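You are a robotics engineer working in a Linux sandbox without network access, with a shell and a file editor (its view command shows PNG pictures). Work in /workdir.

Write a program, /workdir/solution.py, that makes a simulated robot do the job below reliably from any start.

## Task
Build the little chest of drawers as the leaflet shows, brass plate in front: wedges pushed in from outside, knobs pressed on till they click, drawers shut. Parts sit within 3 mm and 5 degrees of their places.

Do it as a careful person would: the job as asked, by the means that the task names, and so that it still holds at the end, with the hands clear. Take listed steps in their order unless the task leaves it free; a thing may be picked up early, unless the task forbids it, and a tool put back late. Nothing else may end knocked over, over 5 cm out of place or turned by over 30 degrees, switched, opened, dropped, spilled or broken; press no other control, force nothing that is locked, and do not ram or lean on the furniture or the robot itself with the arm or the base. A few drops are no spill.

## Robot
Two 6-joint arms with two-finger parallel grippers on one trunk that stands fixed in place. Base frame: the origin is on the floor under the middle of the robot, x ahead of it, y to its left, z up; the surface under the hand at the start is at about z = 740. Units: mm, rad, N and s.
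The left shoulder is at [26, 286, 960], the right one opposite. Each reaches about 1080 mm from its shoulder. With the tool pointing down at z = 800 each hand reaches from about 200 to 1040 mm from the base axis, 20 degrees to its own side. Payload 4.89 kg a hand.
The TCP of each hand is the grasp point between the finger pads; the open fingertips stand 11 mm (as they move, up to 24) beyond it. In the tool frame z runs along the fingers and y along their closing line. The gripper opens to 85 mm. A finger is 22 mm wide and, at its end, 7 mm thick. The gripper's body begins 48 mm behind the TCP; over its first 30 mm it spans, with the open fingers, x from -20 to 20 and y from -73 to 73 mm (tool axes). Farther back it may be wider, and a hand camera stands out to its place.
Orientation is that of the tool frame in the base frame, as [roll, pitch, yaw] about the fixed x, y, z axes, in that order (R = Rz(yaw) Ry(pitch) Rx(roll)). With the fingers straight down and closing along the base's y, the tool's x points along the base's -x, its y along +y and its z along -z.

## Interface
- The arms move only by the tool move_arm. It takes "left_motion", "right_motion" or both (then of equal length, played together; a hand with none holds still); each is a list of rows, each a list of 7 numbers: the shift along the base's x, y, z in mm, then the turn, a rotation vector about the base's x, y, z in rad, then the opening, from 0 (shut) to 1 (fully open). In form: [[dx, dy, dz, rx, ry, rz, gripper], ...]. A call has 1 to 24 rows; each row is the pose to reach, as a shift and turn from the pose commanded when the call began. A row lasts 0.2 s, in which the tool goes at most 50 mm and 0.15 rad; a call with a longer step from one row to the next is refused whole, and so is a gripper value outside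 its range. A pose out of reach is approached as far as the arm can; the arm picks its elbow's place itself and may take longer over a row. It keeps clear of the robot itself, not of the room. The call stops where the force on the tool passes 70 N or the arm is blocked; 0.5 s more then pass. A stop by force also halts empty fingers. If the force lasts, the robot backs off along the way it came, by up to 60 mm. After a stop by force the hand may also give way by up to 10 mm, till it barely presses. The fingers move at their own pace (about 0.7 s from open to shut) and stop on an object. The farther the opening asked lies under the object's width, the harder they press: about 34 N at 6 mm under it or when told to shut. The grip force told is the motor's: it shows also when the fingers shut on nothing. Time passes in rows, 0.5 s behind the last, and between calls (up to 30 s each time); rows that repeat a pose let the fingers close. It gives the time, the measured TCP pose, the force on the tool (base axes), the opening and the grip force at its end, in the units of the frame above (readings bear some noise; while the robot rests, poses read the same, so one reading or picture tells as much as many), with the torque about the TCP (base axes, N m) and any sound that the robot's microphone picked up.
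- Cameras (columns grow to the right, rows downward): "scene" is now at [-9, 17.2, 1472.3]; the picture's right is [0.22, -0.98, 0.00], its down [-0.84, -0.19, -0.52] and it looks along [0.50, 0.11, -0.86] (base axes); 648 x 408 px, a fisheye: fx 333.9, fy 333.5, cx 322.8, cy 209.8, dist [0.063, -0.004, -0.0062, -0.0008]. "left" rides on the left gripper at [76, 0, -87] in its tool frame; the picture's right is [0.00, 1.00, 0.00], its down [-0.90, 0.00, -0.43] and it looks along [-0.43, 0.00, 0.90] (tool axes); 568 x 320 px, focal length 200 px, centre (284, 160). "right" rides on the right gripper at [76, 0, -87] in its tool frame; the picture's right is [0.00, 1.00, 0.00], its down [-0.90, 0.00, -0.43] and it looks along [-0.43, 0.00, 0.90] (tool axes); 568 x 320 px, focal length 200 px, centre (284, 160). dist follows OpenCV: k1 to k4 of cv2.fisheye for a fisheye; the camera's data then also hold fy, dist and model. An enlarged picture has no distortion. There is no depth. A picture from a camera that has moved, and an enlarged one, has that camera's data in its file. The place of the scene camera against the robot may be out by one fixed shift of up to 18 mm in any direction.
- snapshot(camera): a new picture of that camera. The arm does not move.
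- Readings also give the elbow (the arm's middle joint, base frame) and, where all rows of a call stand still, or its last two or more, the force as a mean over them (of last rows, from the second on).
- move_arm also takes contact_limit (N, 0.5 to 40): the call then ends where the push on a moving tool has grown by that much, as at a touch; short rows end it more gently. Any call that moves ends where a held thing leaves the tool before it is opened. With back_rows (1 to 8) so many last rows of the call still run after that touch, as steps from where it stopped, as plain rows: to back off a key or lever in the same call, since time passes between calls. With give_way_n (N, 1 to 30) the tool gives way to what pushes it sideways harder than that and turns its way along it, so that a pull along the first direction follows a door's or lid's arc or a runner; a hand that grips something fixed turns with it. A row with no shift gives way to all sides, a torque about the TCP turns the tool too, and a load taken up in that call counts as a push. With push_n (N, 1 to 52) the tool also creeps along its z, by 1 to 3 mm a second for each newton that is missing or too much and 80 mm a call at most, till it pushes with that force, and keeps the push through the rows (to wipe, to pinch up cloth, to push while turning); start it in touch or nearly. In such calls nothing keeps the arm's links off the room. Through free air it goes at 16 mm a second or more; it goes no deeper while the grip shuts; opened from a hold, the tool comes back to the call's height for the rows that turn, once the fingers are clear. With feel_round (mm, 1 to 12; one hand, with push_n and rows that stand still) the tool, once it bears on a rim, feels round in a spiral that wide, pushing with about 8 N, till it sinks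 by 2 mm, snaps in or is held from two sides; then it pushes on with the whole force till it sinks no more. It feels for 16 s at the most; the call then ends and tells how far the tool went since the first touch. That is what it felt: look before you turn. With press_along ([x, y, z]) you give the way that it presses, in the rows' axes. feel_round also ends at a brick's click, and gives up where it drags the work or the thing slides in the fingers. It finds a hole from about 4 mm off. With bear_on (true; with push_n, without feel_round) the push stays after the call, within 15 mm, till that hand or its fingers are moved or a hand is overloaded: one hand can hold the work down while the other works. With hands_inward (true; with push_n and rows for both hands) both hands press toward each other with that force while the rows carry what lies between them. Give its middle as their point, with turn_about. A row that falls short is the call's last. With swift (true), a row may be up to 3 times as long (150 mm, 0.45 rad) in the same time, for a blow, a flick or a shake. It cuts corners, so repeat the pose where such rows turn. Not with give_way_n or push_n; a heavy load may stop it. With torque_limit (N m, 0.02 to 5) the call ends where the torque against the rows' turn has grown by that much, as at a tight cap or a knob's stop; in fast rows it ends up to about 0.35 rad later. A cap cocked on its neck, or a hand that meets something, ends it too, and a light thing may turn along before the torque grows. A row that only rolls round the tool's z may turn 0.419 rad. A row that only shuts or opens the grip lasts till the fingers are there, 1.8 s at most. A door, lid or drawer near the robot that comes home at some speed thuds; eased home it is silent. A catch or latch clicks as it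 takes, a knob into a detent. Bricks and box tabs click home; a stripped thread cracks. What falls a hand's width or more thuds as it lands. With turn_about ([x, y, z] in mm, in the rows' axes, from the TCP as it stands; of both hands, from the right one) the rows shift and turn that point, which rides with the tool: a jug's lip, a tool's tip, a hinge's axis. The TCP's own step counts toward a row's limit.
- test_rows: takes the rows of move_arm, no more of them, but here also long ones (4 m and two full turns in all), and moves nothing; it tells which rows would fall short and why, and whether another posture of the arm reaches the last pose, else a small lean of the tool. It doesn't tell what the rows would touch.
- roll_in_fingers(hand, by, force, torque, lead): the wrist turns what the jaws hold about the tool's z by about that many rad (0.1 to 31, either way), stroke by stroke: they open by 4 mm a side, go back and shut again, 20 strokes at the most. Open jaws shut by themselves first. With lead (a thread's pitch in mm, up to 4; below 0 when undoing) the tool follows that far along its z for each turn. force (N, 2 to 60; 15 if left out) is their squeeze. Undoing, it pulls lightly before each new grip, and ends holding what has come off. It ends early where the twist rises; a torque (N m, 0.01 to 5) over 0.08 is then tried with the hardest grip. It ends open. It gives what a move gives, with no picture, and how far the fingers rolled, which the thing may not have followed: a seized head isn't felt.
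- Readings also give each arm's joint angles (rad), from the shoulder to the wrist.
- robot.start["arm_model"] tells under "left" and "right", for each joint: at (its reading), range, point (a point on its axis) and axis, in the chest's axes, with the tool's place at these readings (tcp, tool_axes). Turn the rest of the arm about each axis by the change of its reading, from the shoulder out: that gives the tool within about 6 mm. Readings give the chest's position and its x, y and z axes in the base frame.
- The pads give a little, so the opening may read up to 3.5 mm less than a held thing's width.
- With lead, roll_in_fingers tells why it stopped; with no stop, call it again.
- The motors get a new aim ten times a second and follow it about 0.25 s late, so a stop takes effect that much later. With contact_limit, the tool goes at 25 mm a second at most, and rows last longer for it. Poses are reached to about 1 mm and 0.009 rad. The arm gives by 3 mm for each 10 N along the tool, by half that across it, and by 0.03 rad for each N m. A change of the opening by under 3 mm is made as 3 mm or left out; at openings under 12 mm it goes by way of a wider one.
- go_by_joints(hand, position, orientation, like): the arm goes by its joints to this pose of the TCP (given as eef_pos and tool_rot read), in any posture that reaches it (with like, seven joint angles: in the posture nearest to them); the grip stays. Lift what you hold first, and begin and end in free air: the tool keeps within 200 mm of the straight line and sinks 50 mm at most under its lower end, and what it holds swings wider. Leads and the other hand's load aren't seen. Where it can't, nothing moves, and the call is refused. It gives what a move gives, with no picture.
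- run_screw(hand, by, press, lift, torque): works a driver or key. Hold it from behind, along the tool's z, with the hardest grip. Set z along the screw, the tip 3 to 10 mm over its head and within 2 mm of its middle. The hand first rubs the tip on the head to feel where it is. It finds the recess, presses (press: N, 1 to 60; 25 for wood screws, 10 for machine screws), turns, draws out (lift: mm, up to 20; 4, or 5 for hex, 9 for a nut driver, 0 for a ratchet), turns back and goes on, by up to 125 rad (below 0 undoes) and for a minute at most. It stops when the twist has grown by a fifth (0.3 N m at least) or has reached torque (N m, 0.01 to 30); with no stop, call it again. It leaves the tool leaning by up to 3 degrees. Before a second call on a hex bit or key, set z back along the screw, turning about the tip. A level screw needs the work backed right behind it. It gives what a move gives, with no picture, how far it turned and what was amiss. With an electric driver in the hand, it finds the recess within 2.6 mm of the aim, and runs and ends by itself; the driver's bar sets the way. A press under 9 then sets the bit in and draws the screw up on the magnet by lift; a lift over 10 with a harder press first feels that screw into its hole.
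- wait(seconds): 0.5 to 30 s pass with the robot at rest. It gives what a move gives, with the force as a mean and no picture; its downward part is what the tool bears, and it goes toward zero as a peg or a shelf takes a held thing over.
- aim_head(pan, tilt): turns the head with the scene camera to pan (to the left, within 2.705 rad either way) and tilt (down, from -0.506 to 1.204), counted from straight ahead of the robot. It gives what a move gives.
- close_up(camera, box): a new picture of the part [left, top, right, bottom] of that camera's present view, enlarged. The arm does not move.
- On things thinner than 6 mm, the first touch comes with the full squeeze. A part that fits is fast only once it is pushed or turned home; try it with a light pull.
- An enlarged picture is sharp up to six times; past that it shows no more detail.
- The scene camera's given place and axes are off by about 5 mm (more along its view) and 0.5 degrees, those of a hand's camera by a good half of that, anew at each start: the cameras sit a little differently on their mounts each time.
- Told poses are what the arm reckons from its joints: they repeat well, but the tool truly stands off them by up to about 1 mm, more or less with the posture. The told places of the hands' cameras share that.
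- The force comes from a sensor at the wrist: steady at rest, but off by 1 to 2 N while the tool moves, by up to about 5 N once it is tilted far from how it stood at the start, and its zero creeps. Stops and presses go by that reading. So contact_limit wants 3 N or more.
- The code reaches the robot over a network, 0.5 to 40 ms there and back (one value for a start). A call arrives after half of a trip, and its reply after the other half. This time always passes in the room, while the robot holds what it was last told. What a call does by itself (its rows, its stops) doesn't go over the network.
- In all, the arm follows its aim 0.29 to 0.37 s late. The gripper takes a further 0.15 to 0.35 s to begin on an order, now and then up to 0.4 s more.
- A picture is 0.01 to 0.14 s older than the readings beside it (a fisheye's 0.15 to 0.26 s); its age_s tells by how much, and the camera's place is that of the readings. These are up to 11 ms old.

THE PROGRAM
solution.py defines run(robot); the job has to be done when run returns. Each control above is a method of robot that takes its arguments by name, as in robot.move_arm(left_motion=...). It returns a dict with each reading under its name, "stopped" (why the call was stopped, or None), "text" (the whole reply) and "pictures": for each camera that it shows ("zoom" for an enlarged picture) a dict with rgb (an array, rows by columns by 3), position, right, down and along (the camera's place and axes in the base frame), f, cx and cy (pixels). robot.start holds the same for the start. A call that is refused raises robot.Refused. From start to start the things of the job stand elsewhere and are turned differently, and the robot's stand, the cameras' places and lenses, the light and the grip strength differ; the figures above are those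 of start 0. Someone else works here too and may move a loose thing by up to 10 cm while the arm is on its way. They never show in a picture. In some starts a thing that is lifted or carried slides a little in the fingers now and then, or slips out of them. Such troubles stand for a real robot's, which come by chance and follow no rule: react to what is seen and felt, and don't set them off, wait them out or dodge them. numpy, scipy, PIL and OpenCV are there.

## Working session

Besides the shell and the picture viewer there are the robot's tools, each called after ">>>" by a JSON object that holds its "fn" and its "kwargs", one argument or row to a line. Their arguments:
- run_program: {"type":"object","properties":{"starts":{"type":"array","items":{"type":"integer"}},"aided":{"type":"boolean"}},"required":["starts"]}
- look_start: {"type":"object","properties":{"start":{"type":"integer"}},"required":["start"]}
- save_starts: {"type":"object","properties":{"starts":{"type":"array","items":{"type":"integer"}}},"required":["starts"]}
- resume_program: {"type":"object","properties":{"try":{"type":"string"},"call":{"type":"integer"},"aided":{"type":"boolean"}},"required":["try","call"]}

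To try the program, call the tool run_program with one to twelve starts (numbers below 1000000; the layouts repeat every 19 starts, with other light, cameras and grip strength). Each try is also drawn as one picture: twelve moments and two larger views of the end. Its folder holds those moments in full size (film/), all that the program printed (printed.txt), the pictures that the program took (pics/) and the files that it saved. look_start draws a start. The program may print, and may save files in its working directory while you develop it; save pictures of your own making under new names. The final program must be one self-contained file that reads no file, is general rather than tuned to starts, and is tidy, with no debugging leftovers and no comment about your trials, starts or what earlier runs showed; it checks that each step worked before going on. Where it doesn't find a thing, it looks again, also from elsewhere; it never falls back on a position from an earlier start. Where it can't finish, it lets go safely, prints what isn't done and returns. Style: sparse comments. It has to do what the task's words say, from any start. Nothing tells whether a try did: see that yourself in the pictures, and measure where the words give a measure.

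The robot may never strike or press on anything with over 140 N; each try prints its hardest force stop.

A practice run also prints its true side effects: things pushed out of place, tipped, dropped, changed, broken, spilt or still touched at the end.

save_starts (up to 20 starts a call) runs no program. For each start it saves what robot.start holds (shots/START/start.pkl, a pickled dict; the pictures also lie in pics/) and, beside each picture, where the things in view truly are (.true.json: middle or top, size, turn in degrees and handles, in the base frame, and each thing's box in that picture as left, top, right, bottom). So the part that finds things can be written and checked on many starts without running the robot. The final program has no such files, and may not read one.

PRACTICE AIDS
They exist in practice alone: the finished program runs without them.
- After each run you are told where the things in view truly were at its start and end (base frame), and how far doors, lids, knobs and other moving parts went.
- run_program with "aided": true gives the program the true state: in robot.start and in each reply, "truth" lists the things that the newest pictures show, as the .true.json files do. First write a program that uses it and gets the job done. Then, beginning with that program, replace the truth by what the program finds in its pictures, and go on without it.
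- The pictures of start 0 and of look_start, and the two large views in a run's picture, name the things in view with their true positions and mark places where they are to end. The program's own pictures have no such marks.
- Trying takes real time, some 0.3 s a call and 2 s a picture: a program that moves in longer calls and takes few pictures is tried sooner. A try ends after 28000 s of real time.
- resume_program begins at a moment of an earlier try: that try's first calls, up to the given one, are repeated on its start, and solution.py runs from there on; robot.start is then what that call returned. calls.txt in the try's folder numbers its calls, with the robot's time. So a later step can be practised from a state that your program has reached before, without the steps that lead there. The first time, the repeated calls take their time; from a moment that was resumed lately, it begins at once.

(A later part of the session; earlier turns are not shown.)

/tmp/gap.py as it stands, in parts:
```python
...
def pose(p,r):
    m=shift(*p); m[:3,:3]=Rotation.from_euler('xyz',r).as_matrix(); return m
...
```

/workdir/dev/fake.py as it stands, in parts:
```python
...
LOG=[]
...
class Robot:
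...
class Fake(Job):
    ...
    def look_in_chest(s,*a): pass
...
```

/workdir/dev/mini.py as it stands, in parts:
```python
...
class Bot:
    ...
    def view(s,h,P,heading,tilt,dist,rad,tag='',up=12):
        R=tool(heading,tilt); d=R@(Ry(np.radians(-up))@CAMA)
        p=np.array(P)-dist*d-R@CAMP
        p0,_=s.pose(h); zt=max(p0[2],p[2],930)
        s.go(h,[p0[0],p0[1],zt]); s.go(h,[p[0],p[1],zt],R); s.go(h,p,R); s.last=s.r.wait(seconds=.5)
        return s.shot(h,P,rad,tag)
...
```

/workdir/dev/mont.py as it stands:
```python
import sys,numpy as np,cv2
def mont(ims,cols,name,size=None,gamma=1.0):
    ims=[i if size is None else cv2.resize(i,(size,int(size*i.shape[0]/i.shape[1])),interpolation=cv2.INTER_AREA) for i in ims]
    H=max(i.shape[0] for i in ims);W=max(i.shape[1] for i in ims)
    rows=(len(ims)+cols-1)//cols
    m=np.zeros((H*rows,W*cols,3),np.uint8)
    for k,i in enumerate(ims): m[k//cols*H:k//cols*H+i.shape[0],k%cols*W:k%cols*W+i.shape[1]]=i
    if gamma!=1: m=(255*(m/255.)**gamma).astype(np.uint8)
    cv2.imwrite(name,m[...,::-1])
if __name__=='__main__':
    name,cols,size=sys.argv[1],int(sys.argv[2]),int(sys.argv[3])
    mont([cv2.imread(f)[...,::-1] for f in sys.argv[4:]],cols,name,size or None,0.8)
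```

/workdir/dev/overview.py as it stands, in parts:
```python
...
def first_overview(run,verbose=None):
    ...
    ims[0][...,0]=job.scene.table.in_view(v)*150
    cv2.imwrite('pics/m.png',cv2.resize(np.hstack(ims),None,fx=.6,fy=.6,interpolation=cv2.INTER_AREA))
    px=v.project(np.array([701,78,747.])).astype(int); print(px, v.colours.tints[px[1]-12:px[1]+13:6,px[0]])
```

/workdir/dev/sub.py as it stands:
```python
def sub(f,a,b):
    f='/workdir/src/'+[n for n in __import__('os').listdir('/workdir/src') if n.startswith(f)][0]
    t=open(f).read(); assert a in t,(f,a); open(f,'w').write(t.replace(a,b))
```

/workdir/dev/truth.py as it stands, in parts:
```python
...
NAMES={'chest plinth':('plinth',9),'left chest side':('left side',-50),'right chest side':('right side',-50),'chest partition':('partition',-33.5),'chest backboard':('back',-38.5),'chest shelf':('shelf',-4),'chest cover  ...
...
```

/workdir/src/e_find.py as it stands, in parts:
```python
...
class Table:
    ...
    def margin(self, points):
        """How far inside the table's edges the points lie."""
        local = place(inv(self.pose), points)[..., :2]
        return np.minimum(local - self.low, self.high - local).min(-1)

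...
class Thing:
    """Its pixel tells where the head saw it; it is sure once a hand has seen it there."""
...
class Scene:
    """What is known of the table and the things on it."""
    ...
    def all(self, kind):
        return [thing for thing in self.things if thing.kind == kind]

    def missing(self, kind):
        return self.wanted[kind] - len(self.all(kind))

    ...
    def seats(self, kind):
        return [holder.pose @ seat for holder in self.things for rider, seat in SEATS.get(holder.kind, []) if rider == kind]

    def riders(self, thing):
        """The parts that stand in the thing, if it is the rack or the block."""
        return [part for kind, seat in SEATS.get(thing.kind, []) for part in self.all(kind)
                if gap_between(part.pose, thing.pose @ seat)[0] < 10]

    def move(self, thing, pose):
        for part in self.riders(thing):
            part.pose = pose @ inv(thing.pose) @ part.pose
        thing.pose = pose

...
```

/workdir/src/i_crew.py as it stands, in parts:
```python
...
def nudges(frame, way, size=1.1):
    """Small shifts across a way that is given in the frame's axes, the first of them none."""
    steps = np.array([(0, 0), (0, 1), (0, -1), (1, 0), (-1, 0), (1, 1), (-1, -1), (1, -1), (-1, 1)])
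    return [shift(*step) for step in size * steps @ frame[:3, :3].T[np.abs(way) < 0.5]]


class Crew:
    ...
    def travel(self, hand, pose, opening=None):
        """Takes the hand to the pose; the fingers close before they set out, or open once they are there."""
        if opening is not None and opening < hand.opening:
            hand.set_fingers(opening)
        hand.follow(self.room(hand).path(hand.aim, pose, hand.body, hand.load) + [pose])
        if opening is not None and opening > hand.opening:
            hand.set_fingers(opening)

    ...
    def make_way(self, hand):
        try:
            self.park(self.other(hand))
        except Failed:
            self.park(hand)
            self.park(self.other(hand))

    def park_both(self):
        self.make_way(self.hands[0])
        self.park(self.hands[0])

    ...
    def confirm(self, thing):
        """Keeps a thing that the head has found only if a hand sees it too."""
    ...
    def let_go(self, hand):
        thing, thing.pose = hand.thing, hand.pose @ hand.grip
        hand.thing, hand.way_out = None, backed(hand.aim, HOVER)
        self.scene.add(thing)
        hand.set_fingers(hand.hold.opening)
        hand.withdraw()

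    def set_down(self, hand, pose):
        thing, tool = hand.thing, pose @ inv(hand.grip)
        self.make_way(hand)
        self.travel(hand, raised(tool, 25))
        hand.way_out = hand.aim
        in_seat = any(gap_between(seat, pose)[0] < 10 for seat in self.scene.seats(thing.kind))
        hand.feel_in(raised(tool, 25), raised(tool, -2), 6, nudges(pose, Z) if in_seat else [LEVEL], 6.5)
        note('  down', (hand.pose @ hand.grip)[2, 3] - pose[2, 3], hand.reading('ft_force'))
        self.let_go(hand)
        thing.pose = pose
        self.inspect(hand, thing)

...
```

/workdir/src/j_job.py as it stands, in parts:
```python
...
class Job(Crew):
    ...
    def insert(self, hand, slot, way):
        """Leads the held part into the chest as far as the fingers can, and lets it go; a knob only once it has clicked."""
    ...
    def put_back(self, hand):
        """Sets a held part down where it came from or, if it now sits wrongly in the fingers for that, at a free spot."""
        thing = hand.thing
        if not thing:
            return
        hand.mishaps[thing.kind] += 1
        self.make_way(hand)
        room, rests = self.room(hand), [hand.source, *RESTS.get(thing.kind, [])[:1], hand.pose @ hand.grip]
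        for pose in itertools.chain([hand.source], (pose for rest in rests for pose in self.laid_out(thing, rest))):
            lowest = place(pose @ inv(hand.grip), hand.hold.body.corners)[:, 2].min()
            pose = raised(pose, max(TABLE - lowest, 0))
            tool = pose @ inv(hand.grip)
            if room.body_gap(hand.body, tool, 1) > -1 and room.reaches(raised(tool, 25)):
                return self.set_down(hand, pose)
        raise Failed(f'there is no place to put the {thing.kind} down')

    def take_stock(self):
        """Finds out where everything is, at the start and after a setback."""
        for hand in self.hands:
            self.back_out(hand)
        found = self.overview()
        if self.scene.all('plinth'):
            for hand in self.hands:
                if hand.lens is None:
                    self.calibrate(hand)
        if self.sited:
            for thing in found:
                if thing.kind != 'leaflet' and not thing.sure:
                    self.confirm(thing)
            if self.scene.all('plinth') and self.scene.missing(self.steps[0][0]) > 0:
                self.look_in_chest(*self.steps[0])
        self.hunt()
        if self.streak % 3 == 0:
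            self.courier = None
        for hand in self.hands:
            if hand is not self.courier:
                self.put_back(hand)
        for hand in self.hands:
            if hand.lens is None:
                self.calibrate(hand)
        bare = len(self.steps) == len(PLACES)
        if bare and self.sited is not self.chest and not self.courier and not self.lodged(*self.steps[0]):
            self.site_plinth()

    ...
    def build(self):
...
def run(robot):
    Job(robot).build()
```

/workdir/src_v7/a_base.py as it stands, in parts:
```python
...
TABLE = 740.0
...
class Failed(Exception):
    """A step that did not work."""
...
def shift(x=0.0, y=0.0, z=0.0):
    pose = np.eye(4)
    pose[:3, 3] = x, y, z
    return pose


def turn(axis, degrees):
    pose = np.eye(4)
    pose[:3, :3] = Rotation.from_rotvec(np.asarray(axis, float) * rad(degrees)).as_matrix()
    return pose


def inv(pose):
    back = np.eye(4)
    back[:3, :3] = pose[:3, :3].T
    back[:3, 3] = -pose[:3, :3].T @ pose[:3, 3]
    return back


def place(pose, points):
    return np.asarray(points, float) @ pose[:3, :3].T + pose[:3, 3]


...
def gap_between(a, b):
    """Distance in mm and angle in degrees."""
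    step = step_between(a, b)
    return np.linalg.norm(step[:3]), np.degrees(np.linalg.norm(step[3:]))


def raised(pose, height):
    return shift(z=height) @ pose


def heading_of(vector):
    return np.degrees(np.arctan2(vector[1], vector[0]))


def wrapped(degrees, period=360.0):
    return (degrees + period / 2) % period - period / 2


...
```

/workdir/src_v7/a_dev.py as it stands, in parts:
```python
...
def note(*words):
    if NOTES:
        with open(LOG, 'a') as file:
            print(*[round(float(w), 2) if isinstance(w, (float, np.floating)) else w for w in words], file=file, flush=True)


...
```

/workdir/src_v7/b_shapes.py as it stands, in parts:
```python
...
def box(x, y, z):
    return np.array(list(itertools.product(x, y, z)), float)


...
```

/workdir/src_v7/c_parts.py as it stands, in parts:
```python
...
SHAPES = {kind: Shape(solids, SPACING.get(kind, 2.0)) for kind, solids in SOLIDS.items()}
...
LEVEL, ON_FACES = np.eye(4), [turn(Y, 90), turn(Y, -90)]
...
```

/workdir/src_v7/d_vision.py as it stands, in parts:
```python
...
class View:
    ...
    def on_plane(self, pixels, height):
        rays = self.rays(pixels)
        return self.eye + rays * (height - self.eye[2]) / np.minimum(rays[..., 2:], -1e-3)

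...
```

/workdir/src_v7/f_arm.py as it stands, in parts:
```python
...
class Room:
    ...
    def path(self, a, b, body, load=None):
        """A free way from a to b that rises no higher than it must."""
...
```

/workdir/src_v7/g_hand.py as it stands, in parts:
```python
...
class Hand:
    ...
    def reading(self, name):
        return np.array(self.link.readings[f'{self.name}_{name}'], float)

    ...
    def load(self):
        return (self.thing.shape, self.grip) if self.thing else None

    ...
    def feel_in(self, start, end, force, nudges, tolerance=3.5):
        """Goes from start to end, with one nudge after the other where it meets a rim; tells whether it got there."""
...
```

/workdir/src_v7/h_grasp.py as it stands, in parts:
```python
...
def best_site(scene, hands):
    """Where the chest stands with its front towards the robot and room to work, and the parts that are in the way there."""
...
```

```bash
cd /workdir && cat dev/truth.py | head -30; ls shots/3 shots/3/pics; python3 - <<'EOF'
import json
d=json.load(open('/workdir/shots/3/pics/000_scene.true.json')); d=d['things'] if isinstance(d,dict) else d
print([(t['name'],t.get('centre')) for t in d])
EOF
ls -d runs/*/ | wc -l
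```

```text
from lib import *
NAMES={'chest plinth':('plinth',9),'left chest side':('left side',-50),'right chest side':('right side',-50),'chest partition':('partition',-33.5),'chest backboard':('back',-38.5),'chest shelf':('shelf',-4),'chest cover board':('cover',-17),'tusk wedge':('wedge',-7),'small drawer':('drawer',-18),'drawer knob':('knob',-5)}
def truth_items(tr):
    out=[]
    for t in tr:
        if t['name'] in NAMES:
            k,dz=NAMES[t['name']]; T=shift(*t['centre'])@turn(Z,t['yaw'])
            if k=='knob' and t['tilt']>45: T=T@turn(X,90)
            out.append((k,T@shift(z=dz)))
    return out
shots/3:
pics
start.pkl

shots/3/pics:
000_left.json
000_left.png
000_left.true.json
000_right.json
000_right.png
000_right.true.json
000_scene.json
000_scene.png
000_scene.true.json
[('chest plinth', [628.0, 215.0, 749.0]), ('left chest side', [933.0, 338.0, 813.0]), ('right chest side', [867.0, 238.0, 813.0]), ('chest partition', [900.0, 288.0, 796.0]), ('chest backboard', [968.0, 243.0, 789.0]), ('chest shelf', [334.0, 18.0, 744.0]), ('chest shelf', [431.0, -87.0, 744.0]), ('chest cover board', [800.0, 414.0, 757.0]), ('tusk wedge', [701.0, 78.0, 747.0]), ('tusk wedge', [634.0, -115.0, 747.0]), ('small drawer', [478.0, 164.0, 758.0]), ('small drawer', [415.0, 111.0, 758.0]), ('small drawer', [529.0, 66.0, 758.0]), ('small drawer', [496.0, -20.0, 758.0]), ('drawer knob', [515.0, -124.0, 763.0]), ('drawer knob', [534.0, -157.0, 763.0])]
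117
```

```bash
cd /workdir && cat > dev/overviews.py <<'EOF'
# first overviews of all stored runs against the truth of their layouts
import sys,re; sys.path.insert(0,'dev')
from overview import *
from truth import NAMES
import lib, multiprocessing
lib.NOTES=False
def one(run):
    try:
        lines=open(f'runs/{run}/calls.txt').read().split('\n')
        if 'aim_head' not in lines[2] or not all('close_up' in l for l in lines[4:8]): return None
        job=first_overview(run)
    except Exception as e: return None
    d=json.load(open(f"shots/{int(run.split('start')[1])%19}/pics/000_scene.true.json")); d=d['things'] if isinstance(d,dict) else d
    bad=[]
    for t in d:
        if t['name'] in NAMES:
            k=NAMES[t['name']][0]
            if min([np.linalg.norm((x.middle-t['centre'])[:2]) for x in job.scene.all(k)]+[999])>30: bad.append((k,t['centre'][:2]))
    miss={k:job.scene.missing(k) for k in job.scene.wanted if job.scene.missing(k)}
    T=job.scene.table
    return run,int(run.split('start')[1])%19,round(heading_of(T.pose[:3,0]),1),(T.high-T.low).round().tolist(),bad,miss
if __name__=='__main__':
    runs=sorted(os.listdir('runs'))
    seen={}
    for r in runs: seen[r.split('start')[1]]=r
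    with multiprocessing.Pool(2) as pool: res=[r for r in pool.map(one,list(seen.values())) if r]
    print(len(res),'overviews')
    for L in range(19): print(L,[(r[2],int(r[3][1])) for r in res if r[1]==L])
    for r in res:
        if r[4] or r[5]: print(r)
EOF
OMP_NUM_THREADS=1 timeout 570 python3 dev/overviews.py
```

```text
69 overviews
0 [(np.float64(-88.2), 712), (np.float64(-88.4), 707), (np.float64(-88.1), 708), (np.float64(-88.1), 709), (np.float64(-88.8), 711)]
1 [(np.float64(-137.3), 701), (np.float64(-136.6), 701), (np.float64(-136.4), 706)]
2 [(np.float64(-137.2), 718), (np.float64(-137.5), 711), (np.float64(-137.1), 721), (np.float64(-137.5), 716)]
3 [(np.float64(-136.9), 711), (np.float64(-136.7), 714), (np.float64(-137.6), 712), (np.float64(-137.2), 714)]
4 [(np.float64(-136.2), 700), (np.float64(-136.4), 695), (np.float64(-136.7), 701), (np.float64(-136.4), 703), (np.float64(-136.4), 703)]
5 [(np.float64(-135.2), 690), (np.float64(-135.5), 690), (np.float64(-135.8), 688), (np.float64(-136.0), 690)]
6 [(np.float64(-134.9), 682), (np.float64(-135.0), 682), (np.float64(-135.6), 682)]
7 [(np.float64(-135.1), 683), (np.float64(-134.2), 689), (np.float64(-135.0), 683)]
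8 [(np.float64(-136.8), 699), (np.float64(-136.2), 703), (np.float64(-136.7), 705), (np.float64(-136.3), 701), (np.float64(-135.5), 699)]
9 [(np.float64(-137.1), 713), (np.float64(-138.2), 709), (np.float64(-137.1), 714)]
10 [(np.float64(-135.7), 695), (np.float64(-135.9), 693), (np.float64(-135.9), 701), (np.float64(-136.5), 693), (np.float64(-135.6), 693)]
11 [(np.float64(-136.4), 704), (np.float64(-136.7), 705), (np.float64(-136.9), 705), (np.float64(-136.6), 707)]
12 [(np.float64(-135.5), 682), (np.float64(-125.4), 275), (np.float64(-135.5), 684)]
13 [(np.float64(-136.0), 701), (np.float64(-136.7), 702), (np.float64(-136.5), 702), (np.float64(-136.2), 697)]
14 [(np.float64(-88.8), 711), (np.float64(-88.8), 708)]
15 [(np.float64(-138.5), 711), (np.float64(-138.5), 713)]
16 [(np.float64(-136.1), 693), (np.float64(-136.1), 701), (np.float64(-136.2), 697), (np.float64(-136.1), 690)]
17 [(np.float64(-135.8), 692), (np.float64(-135.6), 694), (np.float64(-135.6), 692)]
18 [(np.float64(-88.4), 712), (np.float64(-88.5), 714), (np.float64(-87.9), 718)]
('018_start32', 13, np.float64(-136.0), [1752.0, 701.0], [('wedge', [672.0, -180.0])], {'wedge': 1})
('023_start88', 12, np.float64(-125.4), [601.0, 275.0], [('plinth', [748.0, -104.0]), ('left side', [965.0, 136.0]), ('right side', [869.0, 64.0]), ('partition', [917.0, 100.0]), ('back', [966.0, 35.0]), ('shelf', [426.0, -259.0]), ('shelf', [595.0, -483.0]), ('cover', [680.0, 128.0]), ('wedge', [655.0, -212.0]), ('wedge', [577.0, -300.0]), ('drawer', [536.0, -9.0]), ('drawer', [377.0, -138.0]), ('drawer', [586.0, -169.0]), ('drawer', [531.0, -228.0]), ('knob', [498.0, -346.0]), ('knob', [512.0, -382.0])], {'leaflet': 1, 'plinth': 1, 'rack': 1, 'knob block': 1, 'left side': 1, 'right side': 1, 'partition': 1, 'back': 1, 'cover':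 1, 'wedge': 2, 'shelf': 2, 'drawer': 4, 'knob': 4})
('027_start60491', 14, np.float64(-88.8), [1132.0, 708.0], [], {'knob': 1})
('031_start228839', 3, np.float64(-137.2), [1758.0, 714.0], [('wedge', [701.0, 78.0])], {})
```

```bash
cd /workdir && cat > /tmp/ed.py <<'EOF'
import sys; sys.path.insert(0,'dev')
from sub import sub
sub('e_', '''        corners = view.on_plane(cv2.approxPolyDP(cv2.convexHull(edge), 4, True)[:, 0], TABLE)
        sides = (np.roll(corners, 1, axis=0) - corners) @ [1, 1j, 0]
        heading = np.degrees(np.angle((sides ** 4 / np.abs(sides) ** 2).sum())) / 4
        self.pose = shift(z=TABLE) @ turn(Z, wrapped(heading + 112, 90) - 112)
''', '''        corners = view.on_plane(cv2.convexHull(edge)[:, 0], TABLE)
        heading = cv2.minAreaRect(corners[:, :2].astype(np.float32))[2]
        self.pose = shift(z=TABLE) @ turn(Z, wrapped(heading + 112, 90) - 112)
''')
sub('e_', "key=lambda pair: -pair[1])[:40]:", "key=lambda pair: -pair[1])[:70]:")
EOF
python3 /tmp/ed.py; sed -i 's/round(heading_of(T.pose\[:3,0\]),1)/round(float(heading_of(T.pose[:3,0])),1)/' dev/overviews.py; OMP_NUM_THREADS=1 timeout 570 python3 dev/overviews.py | cut -c1-200; head -12 runs/023_start88/calls.txt | tr '\n' ';'; head -3 runs/023_start88/log.txt; cat runs/023_start88/printed.txt | tail -2
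```

```text
69 overviews
0 [(-89.8, 684), (-90.0, 682), (-89.6, 682), (-89.5, 682), (-90.3, 685)]
1 [(-135.8, 682), (-135.1, 680), (-134.9, 690)]
2 [(-134.7, 684), (-135.3, 680), (-134.3, 685), (-135.1, 684)]
3 [(-134.7, 680), (-135.0, 690), (-135.3, 681), (-134.9, 684)]
4 [(-135.1, 685), (-135.3, 680), (-135.2, 683), (-134.8, 683), (-134.8, 686)]
5 [(-135.0, 687), (-134.8, 680), (-135.2, 682), (-135.3, 681)]
6 [(-134.8, 682), (-134.9, 681), (-135.6, 683)]
7 [(-135.2, 683), (-134.0, 689), (-134.9, 681)]
8 [(-135.1, 676), (-134.8, 684), (-135.1, 684), (-134.6, 678), (-134.6, 691)]
9 [(-135.1, 684), (-135.9, 678), (-135.1, 687)]
10 [(-134.8, 684), (-135.0, 686), (-134.5, 682), (-135.6, 681), (-134.7, 681)]
11 [(-134.7, 682), (-135.0, 682), (-135.4, 683), (-134.7, 681)]
12 [(-135.5, 683), (-115.2, 255), (-135.3, 685)]
13 [(-134.5, 680), (-135.2, 681), (-135.2, 684), (-135.3, 685)]
14 [(-90.4, 685), (-90.4, 681)]
15 [(-135.0, 676), (-134.9, 677)]
16 [(-135.1, 680), (-134.6, 681), (-135.4, 686), (-135.1, 677)]
17 [(-135.1, 683), (-134.6, 683), (-134.9, 683)]
18 [(-90.1, 676), (-90.2, 680), (-89.7, 683)]
('023_start88', 12, -115.2, [614.0, 255.0], [('plinth', [748.0, -104.0]), ('left side', [965.0, 136.0]), ('right side', [869.0, 64.0]), ('partition', [917.0, 100.0]), ('back', [966.0, 35.0]), ('shelf'
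1 3.3 s move_arm;2 7.4 s move_arm;3 8.5 s aim_head;4 9.6 s wait;5 9.6 s close_up;6 9.7 s close_up;7 9.7 s close_up;8 9.8 s close_up;9 37.0 s move_arm;10 38.2 s move_arm;11 39.3 s wait;12 39.3 s close_up;== call 588 clock 1185.6 real 1301 cpu 6: knob
take knob left 4.1 [ 463.7  -333.44  747.12]
      TRUE [740.0, -34.0, 749.0] -137.0 left s[-65.1, 0.6, 51.0] right [63.7, 0.8, 51.0] partit[-0.5, -5.0, 34.0] backbo[-0.7, 38.9, 39.0] shelf[-32.4, -4.0, 41.0] shelf[32.0, -3.8, 41.0] cover [-0.7, 0.7, 99.0] tusk w[62.2, 0.8, 101.0] tusk w[-63.0, 1.3, 101.0] small [31.3, -4.6, 63.0] small [-32.4, -4.0, 63.0] small [32.7, -4.5, 18.0] small [-31.7, -4.6, 18.0]
The chest is built.
```

```bash
cd /workdir && cat > /tmp/ed.py <<'EOF'
import sys; sys.path.insert(0,'dev')
from sub import sub
sub('e_', '''    def riders(self, thing):
''', '''    def in_seat(self, kind, pose):
        return any(gap_between(seat, pose)[0] < 10 for seat in self.seats(kind))

    def riders(self, thing):
''')
sub('i_', '''    def set_down(self, hand, pose):
        thing, tool = hand.thing, pose @ inv(hand.grip)
        self.make_way(hand)
        self.travel(hand, raised(tool, 25))
        hand.way_out = hand.aim
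        in_seat = any(gap_between(seat, pose)[0] < 10 for seat in self.scene.seats(thing.kind))
        hand.feel_in(raised(tool, 25), raised(tool, -2), 6, nudges(pose, Z) if in_seat else [LEVEL], 6.5)
        note('  down', (hand.pose @ hand.grip)[2, 3] - pose[2, 3], hand.reading('ft_force'))
        self.let_go(hand)
''', '''    def set_down(self, hand, pose, anyhow=False):
        """Lowers the held thing to the pose and lets it go; only if told to anyhow where it touches down too soon."""
        thing, tool = hand.thing, pose @ inv(hand.grip)
        self.make_way(hand)
        self.travel(hand, raised(tool, 25))
        hand.way_out, tries = hand.aim, nudges(pose, Z) if self.scene.in_seat(thing.kind, pose) else [LEVEL]
        if not hand.feel_in(raised(tool, 25), raised(tool, -2), 6, tries, 6.5) and not anyhow:
            raise Failed(f'something lies under the {thing.kind}')
        note('  down', (hand.pose @ hand.grip)[2, 3] - pose[2, 3], hand.reading('ft_force'))
        self.let_go(hand)
''')
sub('j_', "                return self.set_down(hand, pose)\n", "                return self.set_down(hand, pose, anyhow=True)\n")
sub('j_', '''        if self.sited:
            for thing in found:
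                if thing.kind != 'leaflet' and not thing.sure:
                    self.confirm(thing)
            if self.scene.all('plinth') and self.scene.missing(self.steps[0][0]) > 0:
                self.look_in_chest(*self.steps[0])
''', '''        for thing in list(self.scene.things):
            easily_mistaken = thing.shape.radius < 30 and not self.scene.in_seat(thing.kind, thing.pose)
            if thing.kind != 'leaflet' and not thing.sure and (easily_mistaken or self.sited and thing in found):
                self.confirm(thing)
        if self.sited and self.scene.all('plinth') and self.scene.missing(self.steps[0][0]) > 0:
            self.look_in_chest(*self.steps[0])
''')
EOF
python3 /tmp/ed.py; grep -h "  down " runs/03*/log.txt runs/025*/log.txt runs/026*/log.txt runs/029*/log.txt | awk '{print $2}' | sort -n | tr '\n' ' '; echo; grep -h -B1 "  down " runs/031*/log.txt | grep feel | cut -c1-40 | tr '\n' ' '; cat dev/fake.py | head -80
```

```text
-0.67 -0.46 -0.39 -0.27 -0.23 -0.2 -0.19 -0.1 -0.02 0.03 0.04 0.08 0.09 0.09 0.15 0.24 0.25 0.3 0.37 0.39 0.4 0.41 0.47 0.51 0.56 0.56 0.57 0.61 0.83 0.89 0.99 13.6 
   feel [0.53 0.25 2.38] [-0.1 -0.1  1.7    feel [0.37 0.41 2.58] [-0.3 -0.3 -1.7    feel [0.03 0.11 1.86] [-0.5 -0.3 -1.8    feel [ 0.37 -0.1   1.9 ] [-0.1 -0.8      feel [ 0.29 -0.59  2.43] [-1.1  1.7      feel [0.3  0.   1.91] [-0.9  0.1 -2.     feel [-0.68  0.3   2.5 ] [ 0.3  0.  -    feel [-0.33  0.43  2.23] [ 0.   0.1 -    feel [0.21 0.25 2.05] [-0.1 -0.1 -1.6    feel [ 0.38 -0.29  2.14] [ 0.  -0.6 -    feel [0.04 0.23 2.28] [ 0.  -0.1 -1.3    feel [ 0.43 -0.29 15.39] [ 0.5 -0.3 -    feel [0.28 0.37 2.71] [ 0.  -0.2 -2.1    feel [0.37 0.16 2.28] [-0.1  0.7 -1.5 # kinematic stand-in: exact moves, perfect vision
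import sys,os
sys.path.insert(0,os.path.dirname(__file__))
import lib
from lib import *
lib.show=lambda *a:None
VERB=os.environ.get('V')
LOG=[]
def quiet(*w):
    if VERB or (isinstance(w[0],str) and any(k in w[0] for k in ('NO STEADY','rearr','SETBACK','site'))): print('   ',*[round(float(x),2) if isinstance(x,(float,np.floating)) else x for x in w],flush=True)
    if w[0]=='take': LOG.append(f'{w[1][:5]}:{w[2][0]}{w[3]:.1f}')
    if w[0]=='  watch': LOG.append(f'w{w[1]}')
    if w[0]=='  steady': LOG.append(f's{w[3]:.0f}')
    if w[0]=='  pushed': LOG.append(f'p{w[1][0]}')
lib.note=quiet
lib.checkpoint=lambda job:LOG.append('|')
class Robot:
    class Refused(Exception): pass
    def __init__(s,n):
        s.start=pickle.load(open(f'/workdir/shots/{n}/start.pkl','rb')); s.r={k:v for k,v in s.start.items() if k!='pictures'}; s.rows=0; s.calls=0
    def wait(s,seconds): return dict(s.r,text='',stopped=None)
    def move_arm(s,left_motion=None,right_motion=None,**o):
        n='left' if left_motion else 'right'; rows=np.array(left_motion or right_motion); hand=[h for h in s.job.hands if h.name==n][0]
        assert len(rows)<=24
        prev=np.eye(4)
        for r in rows:
            p=moved(np.eye(4),r[:6]); d,a=gap_between(prev,p); prev=p
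            if d>50 or rad(a)>.15: raise s.Refused(f'step {d} {a}')
        s.rows+=len(rows); s.calls+=1
        P=moved(hand.aim,rows[-1,:6]); text=''
        fn=sys._getframe(3).f_code.co_name,sys._getframe(4).f_code.co_name
        if 'contact_limit' in o and fn[1]=='steady': P=raised(P,7)
        if 'contact_limit' in o and fn[1]=='feel_in' and len(rows)>1 and np.allclose(rows[-1],rows[-2]) and abs(rows[-1,2])>.9*np.linalg.norm(rows[-1,:3]): P=raised(P,1.5)
        if 'contact_limit' in o and fn[1]=='press':
            P=moved(hand.aim,rows[-1,:6]*(1.5 if hand.thing else 3)/12); text='heard: snap' if hand.thing else ''
        w=rows[-1,6]*85
        if hand.hold is not None and w<hand.hold.width and (hand.thing or fn[1]=='grasp'): w=hand.hold.width
        s.r[n+'_eef_pos']=P[:3,3].tolist(); s.r[n+'_tool_rot']=Rotation.from_matrix(P[:3,:3]).as_euler('xyz').tolist(); s.r[n+'_grip_width']=w
        return dict(s.r,text=text,stopped='as much as was asked' if 'contact_limit' in o and gap_between(P,moved(hand.aim,rows[-1,:6]))[0]>.1 else None)
class Fake(Job):
    def overview(s):
        s.park_both()
        if s.scene.table is None:
            table,things,off=pickle.load(open(f'/workdir/data/scene{s.n}.pkl','rb'))
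            s.scene.table=table; table.pose=shift(*off[:2])@table.pose; s.scene.things=[Thing(k,shift(*off)@p) for k,p in things]
            s.scene.clutter=lambda v:np.zeros((0,3))
        return []
    def calibrate(s,hand):
        s.make_way(hand); k=0
        for aside,tilt,distance in ((0,5,290),(-95,15,230),(0,30,220),(95,15,230)):
            tool=s.viewpoint(hand,s.chest.middle,heading_of(s.chest.middle-hand.shoulder)+aside,tilt,distance)
            if tool is not None: s.travel(hand,tool); k+=1
        LOG.append(f'cal{k}'); hand.lens=LEVEL
    def inspect(s,hand,thing): thing.sure=True
    def measure(s,hand,thing,*a): return True
    def hunt(s): pass
    def sighted_hole(s,hand,slot,tool):
        room,guess=s.room(hand),s.chest.pose@slot
        ok=[h for h in (-12,0,30) if room.gap(raised(tool,h),hand.body)>4 and len(edge_slopes(hand.imagined(raised(tool,h)),HOLE_RIM,guess,[(hand.thing.shape,raised(tool,h)@hand.grip)]))>42]
        LOG.append(f'h{ok}'); return slot
    def look_in_chest(s,*a): pass
if __name__=='__main__':
  for n in map(int,sys.argv[1:]):
    t=time.time(); LOG.clear(); r=Robot(n); j=r.job=Fake(r); j.n=n
    print('=====',n); j.build(); print(' '.join(LOG)); print('rows',r.rows,'calls',r.calls,'cpu',round(time.time()-t),flush=True)
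```

```bash
cd /workdir && for s in 139992 149854 159735 169618 179481 248587; do echo "#### $s"; grep -v TRUE runs/031_start$s/log.txt | grep -B4 -A3 SETBACK | cut -c1-170; done
```

```text
#### 139992
take plinth left 0.16 [413.08  32.98 758.01]
  inspect plinth [0.72] 526 [-0.54  0.11  0.42 -0.08  0.03 -0.23]
  at grasp [0.4  0.23 0.11] [ 0.  -0.6  0.3]
  width 44.4 [ 0.  -0.7  0.2]
SETBACK at call 65 Failed the plinth is not where it was | grasp:1841 < take:1847 < bring:1873 < carry:1891 < site_plinth:2019 < take_stock:2281
missing {} gone []
site 6.35 []
site at [512.  20. 758.] -92.5
#### 149854
site at [692. 200. 758.] -71.26
take plinth left 0.55 [692.37 154.38 757.98]
  inspect plinth [0.83] 532 [-0.31  0.42 -0.29  0.08 -0.1  -0.31]
  at grasp [ 0.46 -0.13  4.3 ] [-0.4  0.4  1. ]
SETBACK at call 43 Failed the plinth is not where it was | grasp:1834 < take:1847 < bring:1873 < carry:1891 < site_plinth:2019 < take_stock:2281
missing {} gone []
site 7.49 []
site at [692. 200. 758.] -71.26
#### 159735
  inspect drawer [0.84] 391 [ 0.02 -0.17  0.04 -0.02 -0.03 -0.36]
  at grasp [ 0.53 -0.58 -0.62] [-0.1 -1.3  0.9]
  width 50.7 [-0.5 -0.7  0.6]
  STOPPED 532 stopped in row 10 (left hand): the held thing left the tool; the commanded pose is now the measured one
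SETBACK at call 532 Failed the drawer slipped out of the left hand | follow:1269 < travel:1585 < insert:2079 < mount:2220
missing {} gone []
  inspect drawer [0.82] 411 [-0.25 -0.07  0.56  0.07 -0.   -0.56]
== call 543 clock 996.4 real 1729 cpu 184: drawer
#### 169618
  sits [ 0.14  0.35 -0.44  0.51  0.07  0.3 ]
== call 438 clock 797.0 real 1291 cpu 135: drawer
take drawer left 0.38 [ 540.43 -205.61  740.26]
  inspect drawer [0.] 366 [-8.11  1.63 -0.24 -0.   -0.01 -4.33]
SETBACK at call 443 Failed the drawer is not where it was | inspect:1725 < grasp:1824 < take:1847 < fetch:2051 < mount:2218
missing {} gone []
  inspect drawer [0.83] 444 [-0.09 -0.26  0.23 -0.01 -0.03 -0.26]
== call 454 clock 829.5 real 1334 cpu 140: drawer
#### 179481
  inspect cover [0.66] 354 [-1.31  0.35 -1.16  0.04  0.01  0.28]
  at grasp [ 0.22 -0.08  0.08] [0.2 0.1 1. ]
  width 16.0 [0.1 0.2 1.2]
  STOPPED 184 stopped in row 4 (left hand): the held thing left the tool; the commanded pose is now the measured one
SETBACK at call 184 Failed the cover slipped out of the left hand | follow:1269 < travel:1585 < insert:2079 < mount:2220
missing {} gone []
  inspect cover [0.69] 484 [-0.29 -0.92 -0.24  0.03  0.01 -0.13]
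== call 195 clock 346.8 real 558 cpu 61: cover
--
  at grasp [-0.06 -0.48  0.26] [ 0.4 -0.1  1.1]
  width 14.0 [-0.2 -0.1  1.8]
  watch 26 [-0.53 -0.52 -0.5 ]
   fit plinth [0.06 0.08] [0.03 0.07] [0.07 0.08]
SETBACK at call 235 Failed the plinth is not to be seen | measure:1786 < examine:1807 < insert:2084 < mount:2220
missing {} gone ['plinth']
  inspect plinth [0.64] 693 [ 0.28  0.48 -0.61  0.06  0.01 -0.15]
== call 248 clock 448.2 real 721 cpu 75: wedge
#### 248587
  inspect plinth [0.78] 526 [-0.44 -0.65  0.02  0.02 -0.1   0.43]
  at grasp [ 0.42 -0.26  0.1 ] [0.1 0.5 0.6]
  width 51.4 [-0.6  0.5  4.4]
  STOPPED 45 stopped in row 20 (left hand): the held thing left the tool; the commanded pose is now the measured one
SETBACK at call 45 Failed the plinth slipped out of the left hand | follow:1269 < travel:1585 < set_down:1860 < bring:1874 < carry:1891 < site_plinth:2019 < take_stock:22
missing {} gone []
site 2.08 []
site at [656. 128. 758.] -70.62
--
  sits [-0.23 -1.52  0.42 -0.55 -0.03 -0.12]
== call 437 clock 777.6 real 1351 cpu 149: drawer
take drawer left 0.37 [ 505.05 -162.42  739.69]
  inspect drawer [0.01] 393 [-6.83  6.22 -0.01  0.01 -0.02 -0.32]
SETBACK at call 443 Failed the drawer is not where it was | inspect:1725 < grasp:1824 < take:1847 < fetch:2051 < mount:2218
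missing {} gone []
  inspect drawer [0.82] 419 [-0.77  0.65  0.43  0.02 -0.01 -0.12]
== call 454 clock 808.7 real 1395 cpu 154: drawer
```

```bash
cd /workdir && for s in 139992 149854; do echo "#### $s"; sed -n '1,/== call/p' runs/031_start$s/log.txt | cut -c1-130; done; S=runs/031_start139992/seen; ls $S | grep jpg | sed -n 10,16p | tr '\n' ' '; ls runs/031_start149854/seen | grep jpg | sed -n 9,13p | tr '\n' ' '
```

```text
#### 139992
missing {} gone []
lens left 4 [-2.47  3.78 -1.26 -0.02 -0.04  0.1 ] [412.36  33.18 758.04] 1.51
lens right 4 [ 0.89  2.03  1.35 -0.14 -0.04  0.15] [413.08  32.98 758.01] 0.81
site 9.45 ['wedge']
site at [512.  20. 758.] -92.5
take wedge right 0.19 [525.92 -20.67 739.88]
  inspect wedge [0.88] 197 [-0.09  0.13  0.27 -0.01 -0.01 -0.05]
  at grasp [-0.12 -0.52  0.31] [-0.5 -0.1  0.4]
  width 13.9 [-0.5 -0.1  0.4]
   feel [0.53 0.25 2.38] [-0.1 -0.1  1.7]
  down 0.41 [-0.1 -0.1  1.7]
  inspect wedge [0.89] 197 [ 0.9  -0.6   0.23 -0.   -0.02  0.08]
take plinth left 0.16 [413.08  32.98 758.01]
  inspect plinth [0.72] 526 [-0.54  0.11  0.42 -0.08  0.03 -0.23]
  at grasp [0.4  0.23 0.11] [ 0.  -0.6  0.3]
  width 44.4 [ 0.  -0.7  0.2]
SETBACK at call 65 Failed the plinth is not where it was | grasp:1841 < take:1847 < bring:1873 < carry:1891 < site_plinth:2019 < t
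missing {} gone []
site 6.35 []
site at [512.  20. 758.] -92.5
take plinth right 0.19 [480.93  28.83 757.13]
  inspect plinth [0.75] 524 [-0.68 -0.07  1.3   0.08 -0.03  0.27]
  at grasp [-0.3  -0.11 -0.1 ] [0.  0.1 0.6]
  width 51.6 [-0.1  0.5  0.6]
   feel [0.37 0.41 2.58] [-0.3 -0.3 -1.7]
  down 0.56 [-0.3 -0.3 -1.7]
  inspect plinth [0.75] 525 [ 0.78  0.3   0.42  0.05  0.02 -0.2 ]
== call 93 clock 165.5 real 252 cpu 29: left side
#### 149854
missing {} gone []
lens left 4 [-3.73  2.39  4.91 -0.07 -0.25 -0.17] [692.22 154.47 757.81] 1.49
lens right 4 [-0.5   0.76 -7.11  0.03  0.08  0.21] [692.37 154.38 757.98] 1.44
site 7.35 []
site at [692. 200. 758.] -71.26
take plinth left 0.55 [692.37 154.38 757.98]
  inspect plinth [0.83] 532 [-0.31  0.42 -0.29  0.08 -0.1  -0.31]
  at grasp [ 0.46 -0.13  4.3 ] [-0.4  0.4  1. ]
SETBACK at call 43 Failed the plinth is not where it was | grasp:1834 < take:1847 < bring:1873 < carry:1891 < site_plinth:2019 < t
missing {} gone []
site 7.49 []
site at [692. 200. 758.] -71.26
take plinth left 2.56 [733.77 118.23 757.11]
  inspect plinth [0.82] 527 [-0.74 -0.4   0.55  0.06 -0.1  -0.5 ]
  at grasp [-0.61 -0.22 -0.18] [-0.6 -0.3  0.5]
  width 51.5 [-0.5 -0.2  0.1]
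   feel [0.03 0.11 1.86] [-0.5 -0.3 -1.8]
  down -0.19 [-0.5 -0.3 -1.8]
  inspect plinth [0.81] 531 [ 0.42 -0.26 -0.03 -0.14  0.08  0.16]
== call 72 clock 152.0 real 261 cpu 37: left side
0038_inspect_wedge.jpg 0053_inspect_wedge.jpg 0058_inspect_plinth.jpg 0073_overview.jpg 0078_inspect_plinth.jpg 0093_inspect_plinth.jpg 0099_inspect_left_side.jpg 0034_calibrate.jpg 0041_inspect_plinth.jpg 0052_overview.jpg 0056_inspect_plinth.jpg 0072_inspect_plinth.jpg 
```

```bash
cd /workdir && cat runs/*/printed.txt | grep -o "the [a-z ]* slipped out" | sort | uniq -c; ls -d runs/*/ | wc -l; for f in $(grep -l "slipped out" runs/*/printed.txt); do echo "$(echo $f | cut -d/ -f2): $(grep -o 'the [a-z ]* slipped' $f | tr '\n' ',') -> $(tail -1 $f | cut -c1-30)"; done; for f in runs/*/log.txt; do grep -B1 "SETBACK.*slipped" $f | grep -o "row [0-9]*\|the [a-z ]* slipped\|< [a-z_]*:[0-9]* < [a-z_]*" | tr '\n' ' ' ; done | sed 's/row/\nrow/g' | cut -c1-110
```

```text
      2 the cover slipped out
      6 the drawer slipped out
      1 the knob slipped out
      1 the partition slipped out
      3 the plinth slipped out
      2 the right side slipped out
      3 the wedge slipped out
117
017_start10: the wedge slipped, -> Not done: wedge, wedge, shelf,
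017_start8: the wedge slipped, -> Not done: wedge, wedge, shelf,
019_start38: the plinth slipped, -> The chest is built.
019_start42: the right side slipped, -> Not done: right side, partitio
020_start64: the drawer slipped, -> The chest is built.
020_start68: the cover slipped, -> Not done: knob
020_start69: the partition slipped,the knob slipped, -> Not done: knob, knob
022_start76: the drawer slipped, -> The chest is built.
022_start88: the drawer slipped, -> The chest is built.
024_start5044: the plinth slipped, -> The chest is built.
024_start9084: the wedge slipped, -> The chest is built.
027_start129597: the right side slipped, -> Not done: wedge, shelf, shelf,
027_start40748: the drawer slipped, -> The chest is built.
027_start99963: the drawer slipped, -> The chest is built.
031_start159735: the drawer slipped, -> The chest is built.
031_start179481: the cover slipped, -> The chest is built.
031_start248587: the plinth slipped, -> The chest is built.

row 5 the drawer slipped < glide:1207 < take < fetch:1949 < mount 
row 5 the cover slipped < glide:1207 < take < fetch:1949 < mount 
row 5 the partition slipped < glide:1207 < take < fetch:1949 < mount 
row 3 the knob slipped < travel:1508 < insert 
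row 6 the drawer slipped < travel:1544 < insert 
row 5 the drawer slipped < glide:1244 < take < fetch:1992 < mount 
row 10 the drawer slipped < travel:1585 < insert 
row 4 the cover slipped < travel:1585 < insert 
row 20 the plinth slipped < travel:1585 < set_down < bring:1874 < carry < site_plinth:2019 < take_stock 
```

```bash
cd /workdir && sed -i 's/    def inspect(s,hand,thing): thing.sure=True/    def inspect(s,hand,thing): thing.sure=True; LOG.append("i") if sys._getframe(1).f_code.co_name=="confirm" else None/' dev/fake.py && (OMP_NUM_THREADS=1 timeout 560 python3 dev/fake.py 0 3 14 18 > /tmp/f1.txt 2>&1 & OMP_NUM_THREADS=1 timeout 560 python3 dev/fake.py 2 9 15 10 > /tmp/f2.txt 2>&1; wait); cat /tmp/f1.txt /tmp/f2.txt | cut -c1-110 | grep -v "^    site"
```

```text
===== 0
The chest is built.
cal4 cal4 i i wedge:l0.2 plint:l0.2 | left :l0.2 w18 | right:l0.2 w20 | parti:l0.2 w17 | back:l0.4 w18 | cover
rows 2814 calls 378 cpu 34
===== 3
      rearrange wedge inf 0.71 2.11
The chest is built.
cal4 cal4 i i plint:l0.2 | left :l0.7 w15 | right:l0.4 w16 | parti:l0.5 w16 | back:l3.2 w28 | cover:l0.3 w20 |
rows 2839 calls 379 cpu 43
===== 14
      rearrange wedge 4.94 0.62 1.67
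      rearrange shelf inf 1.26 1.73
      rearrange drawer inf 0.36 0.93
      rearrange knob block 4.88 0.83 1.01
The chest is built.
cal4 cal4 i i i i plint:r0.2 | left :l0.2 w17 | right:l0.2 w16 | parti:l0.2 w17 | back:l0.4 w16 | cover:r0.2 w
rows 2987 calls 404 cpu 57
===== 18
The chest is built.
cal4 cal4 i i i plint:r0.6 | left :l0.2 w25 | right:l0.2 w27 | parti:l0.2 w26 | back:l0.4 w19 | cover:l0.3 w27
rows 2806 calls 370 cpu 25
===== 2
The chest is built.
cal4 cal4 i i plint:l1.3 | left :l1.5 w9 | right:l0.4 w12 | parti:l0.6 w11 | back:l1.5 w18 | cover:l0.3 w16 | 
rows 2861 calls 382 cpu 35
===== 9
The chest is built.
cal4 cal4 i i plint:l0.9 | left :l1.8 w11 | right:l0.3 w15 | parti:l0.6 w13 | back:l1.0 w20 | cover:l0.2 w19 |
rows 2721 calls 365 cpu 34
===== 15
The chest is built.
cal4 cal4 i i plint:l0.9 | left :l0.6 w13 | right:l0.3 w12 | parti:l0.3 w13 | back:l1.7 w19 | cover:l0.2 w18 |
rows 2845 calls 373 cpu 35
===== 10
      rearrange rack inf 1.5 2.12
The chest is built.
cal4 cal4 i i i plint:l0.5 | left :l0.6 w15 | right:l0.5 w16 | parti:l0.5 w16 | rack:l2.1 back:l1.5 w29 | cove
rows 2728 calls 369 cpu 38
```

```bash
cd /workdir && cat > dev/fake3.py <<'EOF'
# kinematic runs on jittered layouts
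import sys,os,io,contextlib
sys.path.insert(0,os.path.dirname(__file__))
from fake import *
import fake
def jittered(seed):
    rng=np.random.default_rng(seed); n=seed%19
    table,things,off=pickle.load(open(f'/workdir/data/scene{n}.pkl','rb'))
    stand=shift(*rng.uniform(-35,35,2))@shift(*off)
    table.pose=shift(*stand[:2,3])@table.pose
    sc=Scene(table); sc.things=[Thing(k,stand@p) for k,p in things]
    riders=[r for t in sc.things for r in sc.riders(t)]
    for t in sc.things:
        if t in riders or t.kind=='leaflet': continue
        home=t.pose; own=[t]+sc.riders(t)
        pts=np.vstack([place(o.pose,o.shape.cloud[::3]) for o in sc.things if o not in own])[:,:2]
        for _ in range(60):
            ang=rng.uniform(-180,180) if t.kind in('plinth','shelf','wedge','knob') else rng.uniform(-14,14)
            m=shift(*place(home,t.shape.middle)[:2]); p=shift(*rng.uniform(-28,28,2))@m@turn(Z,ang)@inv(m)@home
            if table.margin(place(p,t.shape.corners)).min()>20 and cdist(place(p,t.shape.cloud[::5])[:,:2],pts).min()>14:
                sc.move(t,p); break
    return sc
class Jit(Fake):
    def overview(s):
        s.park_both()
        if s.scene.table is None:
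            s.scene=jittered(s.seed); s.scene.clutter=lambda v:np.zeros((0,3)); s.gone=[]
        s.scene.things+=s.gone; s.gone.clear()
        return []
    def forget(s,thing):
        s.gone.append(thing); return Job.forget(s,thing)
if __name__=='__main__':
  for seed in map(int,sys.argv[1:]):
    t=time.time(); LOG.clear(); r=Robot(seed%19); j=r.job=Jit(r); j.seed=seed
    out=io.StringIO()
    with contextlib.redirect_stdout(out): j.build()
    text=out.getvalue()
    if os.environ.get('ALL'): print(text,' '.join(LOG))
    print(seed,text.strip().split('\n')[-1][:50],'| cpu',round(time.time()-t),'| steady-',text.count('NO STEADY'),'|',[l[9:] for l in text.split('\n') if l.startswith('Setback')][:3],flush=True)
EOF
(OMP_NUM_THREADS=1 nohup python3 dev/fake3.py $(seq 100 2 176) > /tmp/j1.txt 2>&1 &) ; (OMP_NUM_THREADS=1 nohup python3 dev/fake3.py $(seq 101 2 177) > /tmp/j2.txt 2>&1 &) ; sleep 570; cat /tmp/j1.txt /tmp/j2.txt | cut -c1-200
```

```text
100 The chest is built. | cpu 29 | steady- 0 | []
102 Not done: left side, right side, partition, back,  | cpu 26 | steady- 0 | ['there is no room for the drawer', 'there is no room for the drawer', 'there is no room for the drawer']
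104 The chest is built. | cpu 37 | steady- 0 | []
106 The chest is built. | cpu 43 | steady- 0 | []
108 The chest is built. | cpu 31 | steady- 0 | []
110 The chest is built. | cpu 38 | steady- 0 | []
112 The chest is built. | cpu 55 | steady- 0 | []
114 The chest is built. | cpu 49 | steady- 0 | []
116 The chest is built. | cpu 33 | steady- 0 | []
118 The chest is built. | cpu 31 | steady- 0 | []
120 The chest is built. | cpu 30 | steady- 0 | []
122 Not done: left side, right side, partition, back,  | cpu 29 | steady- 0 | ['there is no room for the cover', 'there is no room for the cover', 'there is no room for the cover']
124 The chest is built. | cpu 38 | steady- 0 | []
126 The chest is built. | cpu 29 | steady- 0 | []
128 The chest is built. | cpu 33 | steady- 0 | []
130 The chest is built. | cpu 30 | steady- 0 | []
101 Not done: back, cover, wedge, wedge, shelf, shelf, | cpu 10 | steady- 0 | ['there is no way to take the back', 'there is no way to take the back', 'there is no way to take the back']
103 The chest is built. | cpu 37 | steady- 0 | []
105 The chest is built. | cpu 72 | steady- 0 | []
107 The chest is built. | cpu 38 | steady- 0 | []
109 Not done: shelf, drawer, drawer, drawer, drawer, k | cpu 18 | steady- 0 | ['there is no way to take the shelf', 'there is no way to take the shelf', 'there is no way to take the shelf']
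111 The chest is built. | cpu 30 | steady- 0 | []
113 The chest is built. | cpu 28 | steady- 0 | []
115 The chest is built. | cpu 37 | steady- 0 | []
117 The chest is built. | cpu 41 | steady- 0 | []
119 The chest is built. | cpu 32 | steady- 0 | []
121 The chest is built. | cpu 36 | steady- 0 | []
123 The chest is built. | cpu 39 | steady- 0 | []
125 The chest is built. | cpu 32 | steady- 0 | []
127 The chest is built. | cpu 33 | steady- 0 | []
129 The chest is built. | cpu 30 | steady- 0 | []
131 The chest is built. | cpu 52 | steady- 0 | []
```

```bash
cd /workdir && sleep 420; cat /tmp/j1.txt /tmp/j2.txt | grep -c built; cat /tmp/j1.txt /tmp/j2.txt | grep -v "built.*\[\]" | cut -c1-130; cat > dev/plan.py <<'EOF'
import sys,os; sys.path.insert(0,os.path.dirname(__file__))
from fake3 import *
def draw(sc,title,extra=()):
    im=np.full((500,600,3),255,np.uint8); f=lambda p:np.c_[330-p[:,1]*.4,490-p[:,0]*.4].astype(np.int32)
    cv2.polylines(im,[cv2.convexHull(f(place(sc.table.pose,box(*np.c_[sc.table.low,sc.table.high],(0,)))))],True,(0,120,0))
    for y in (286,-286): cv2.circle(im,tuple(map(int,f(np.array([[26,y]]))[0])),8,(0,0,0))
    for t in sc.things:
        cv2.fillConvexPoly(im,cv2.convexHull(f(place(t.pose,t.shape.corners))),(200,200,200) if t.kind in('leaflet','rack','knob block') else (90,140,220) if t.kind!='plinth' else (40,40,120))
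    for p in extra: cv2.polylines(im,[cv2.convexHull(f(place(p,SHAPES['plinth'].corners)))],True,(255,0,0))
    cv2.putText(im,title,(5,20),0,.6,(0,0,0),1); return im
if __name__=='__main__':
    ims=[]
    for seed in map(int,sys.argv[1:]):
        r=Robot(seed%19); j=r.job=Jit(r); j.seed=seed; j.overview()
        site,way=best_site(j.scene,j.hands); ims.append(draw(j.scene,f'{seed} {[t.kind for t in way]}',[site]))
    while len(ims)%3: ims.append(ims[0]*0)
    cv2.imwrite('pics/m.png',np.vstack([np.hstack(ims[i:i+3]) for i in range(0,len(ims),3)]))
EOF
timeout 120 python3 dev/plan.py $(cat /tmp/j1.txt /tmp/j2.txt | grep "Not done" | cut -d' ' -f1 | head -6) >/dev/null
```

```text
52
102 Not done: left side, right side, partition, back,  | cpu 26 | steady- 0 | ['there is no room for the drawer', 'there is no roo
122 Not done: left side, right side, partition, back,  | cpu 29 | steady- 0 | ['there is no room for the cover', 'there is no room
101 Not done: back, cover, wedge, wedge, shelf, shelf, | cpu 10 | steady- 0 | ['there is no way to take the back', 'there is no wa
109 Not done: shelf, drawer, drawer, drawer, drawer, k | cpu 18 | steady- 0 | ['there is no way to take the shelf', 'there is no w
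145 Not done: back, cover, wedge, wedge, shelf, shelf, | cpu 10 | steady- 0 | ['there is no way to take the back', 'there is no wa
147 The chest is built. | cpu 30 | steady- 0 | ['no free way for the left hand']
```

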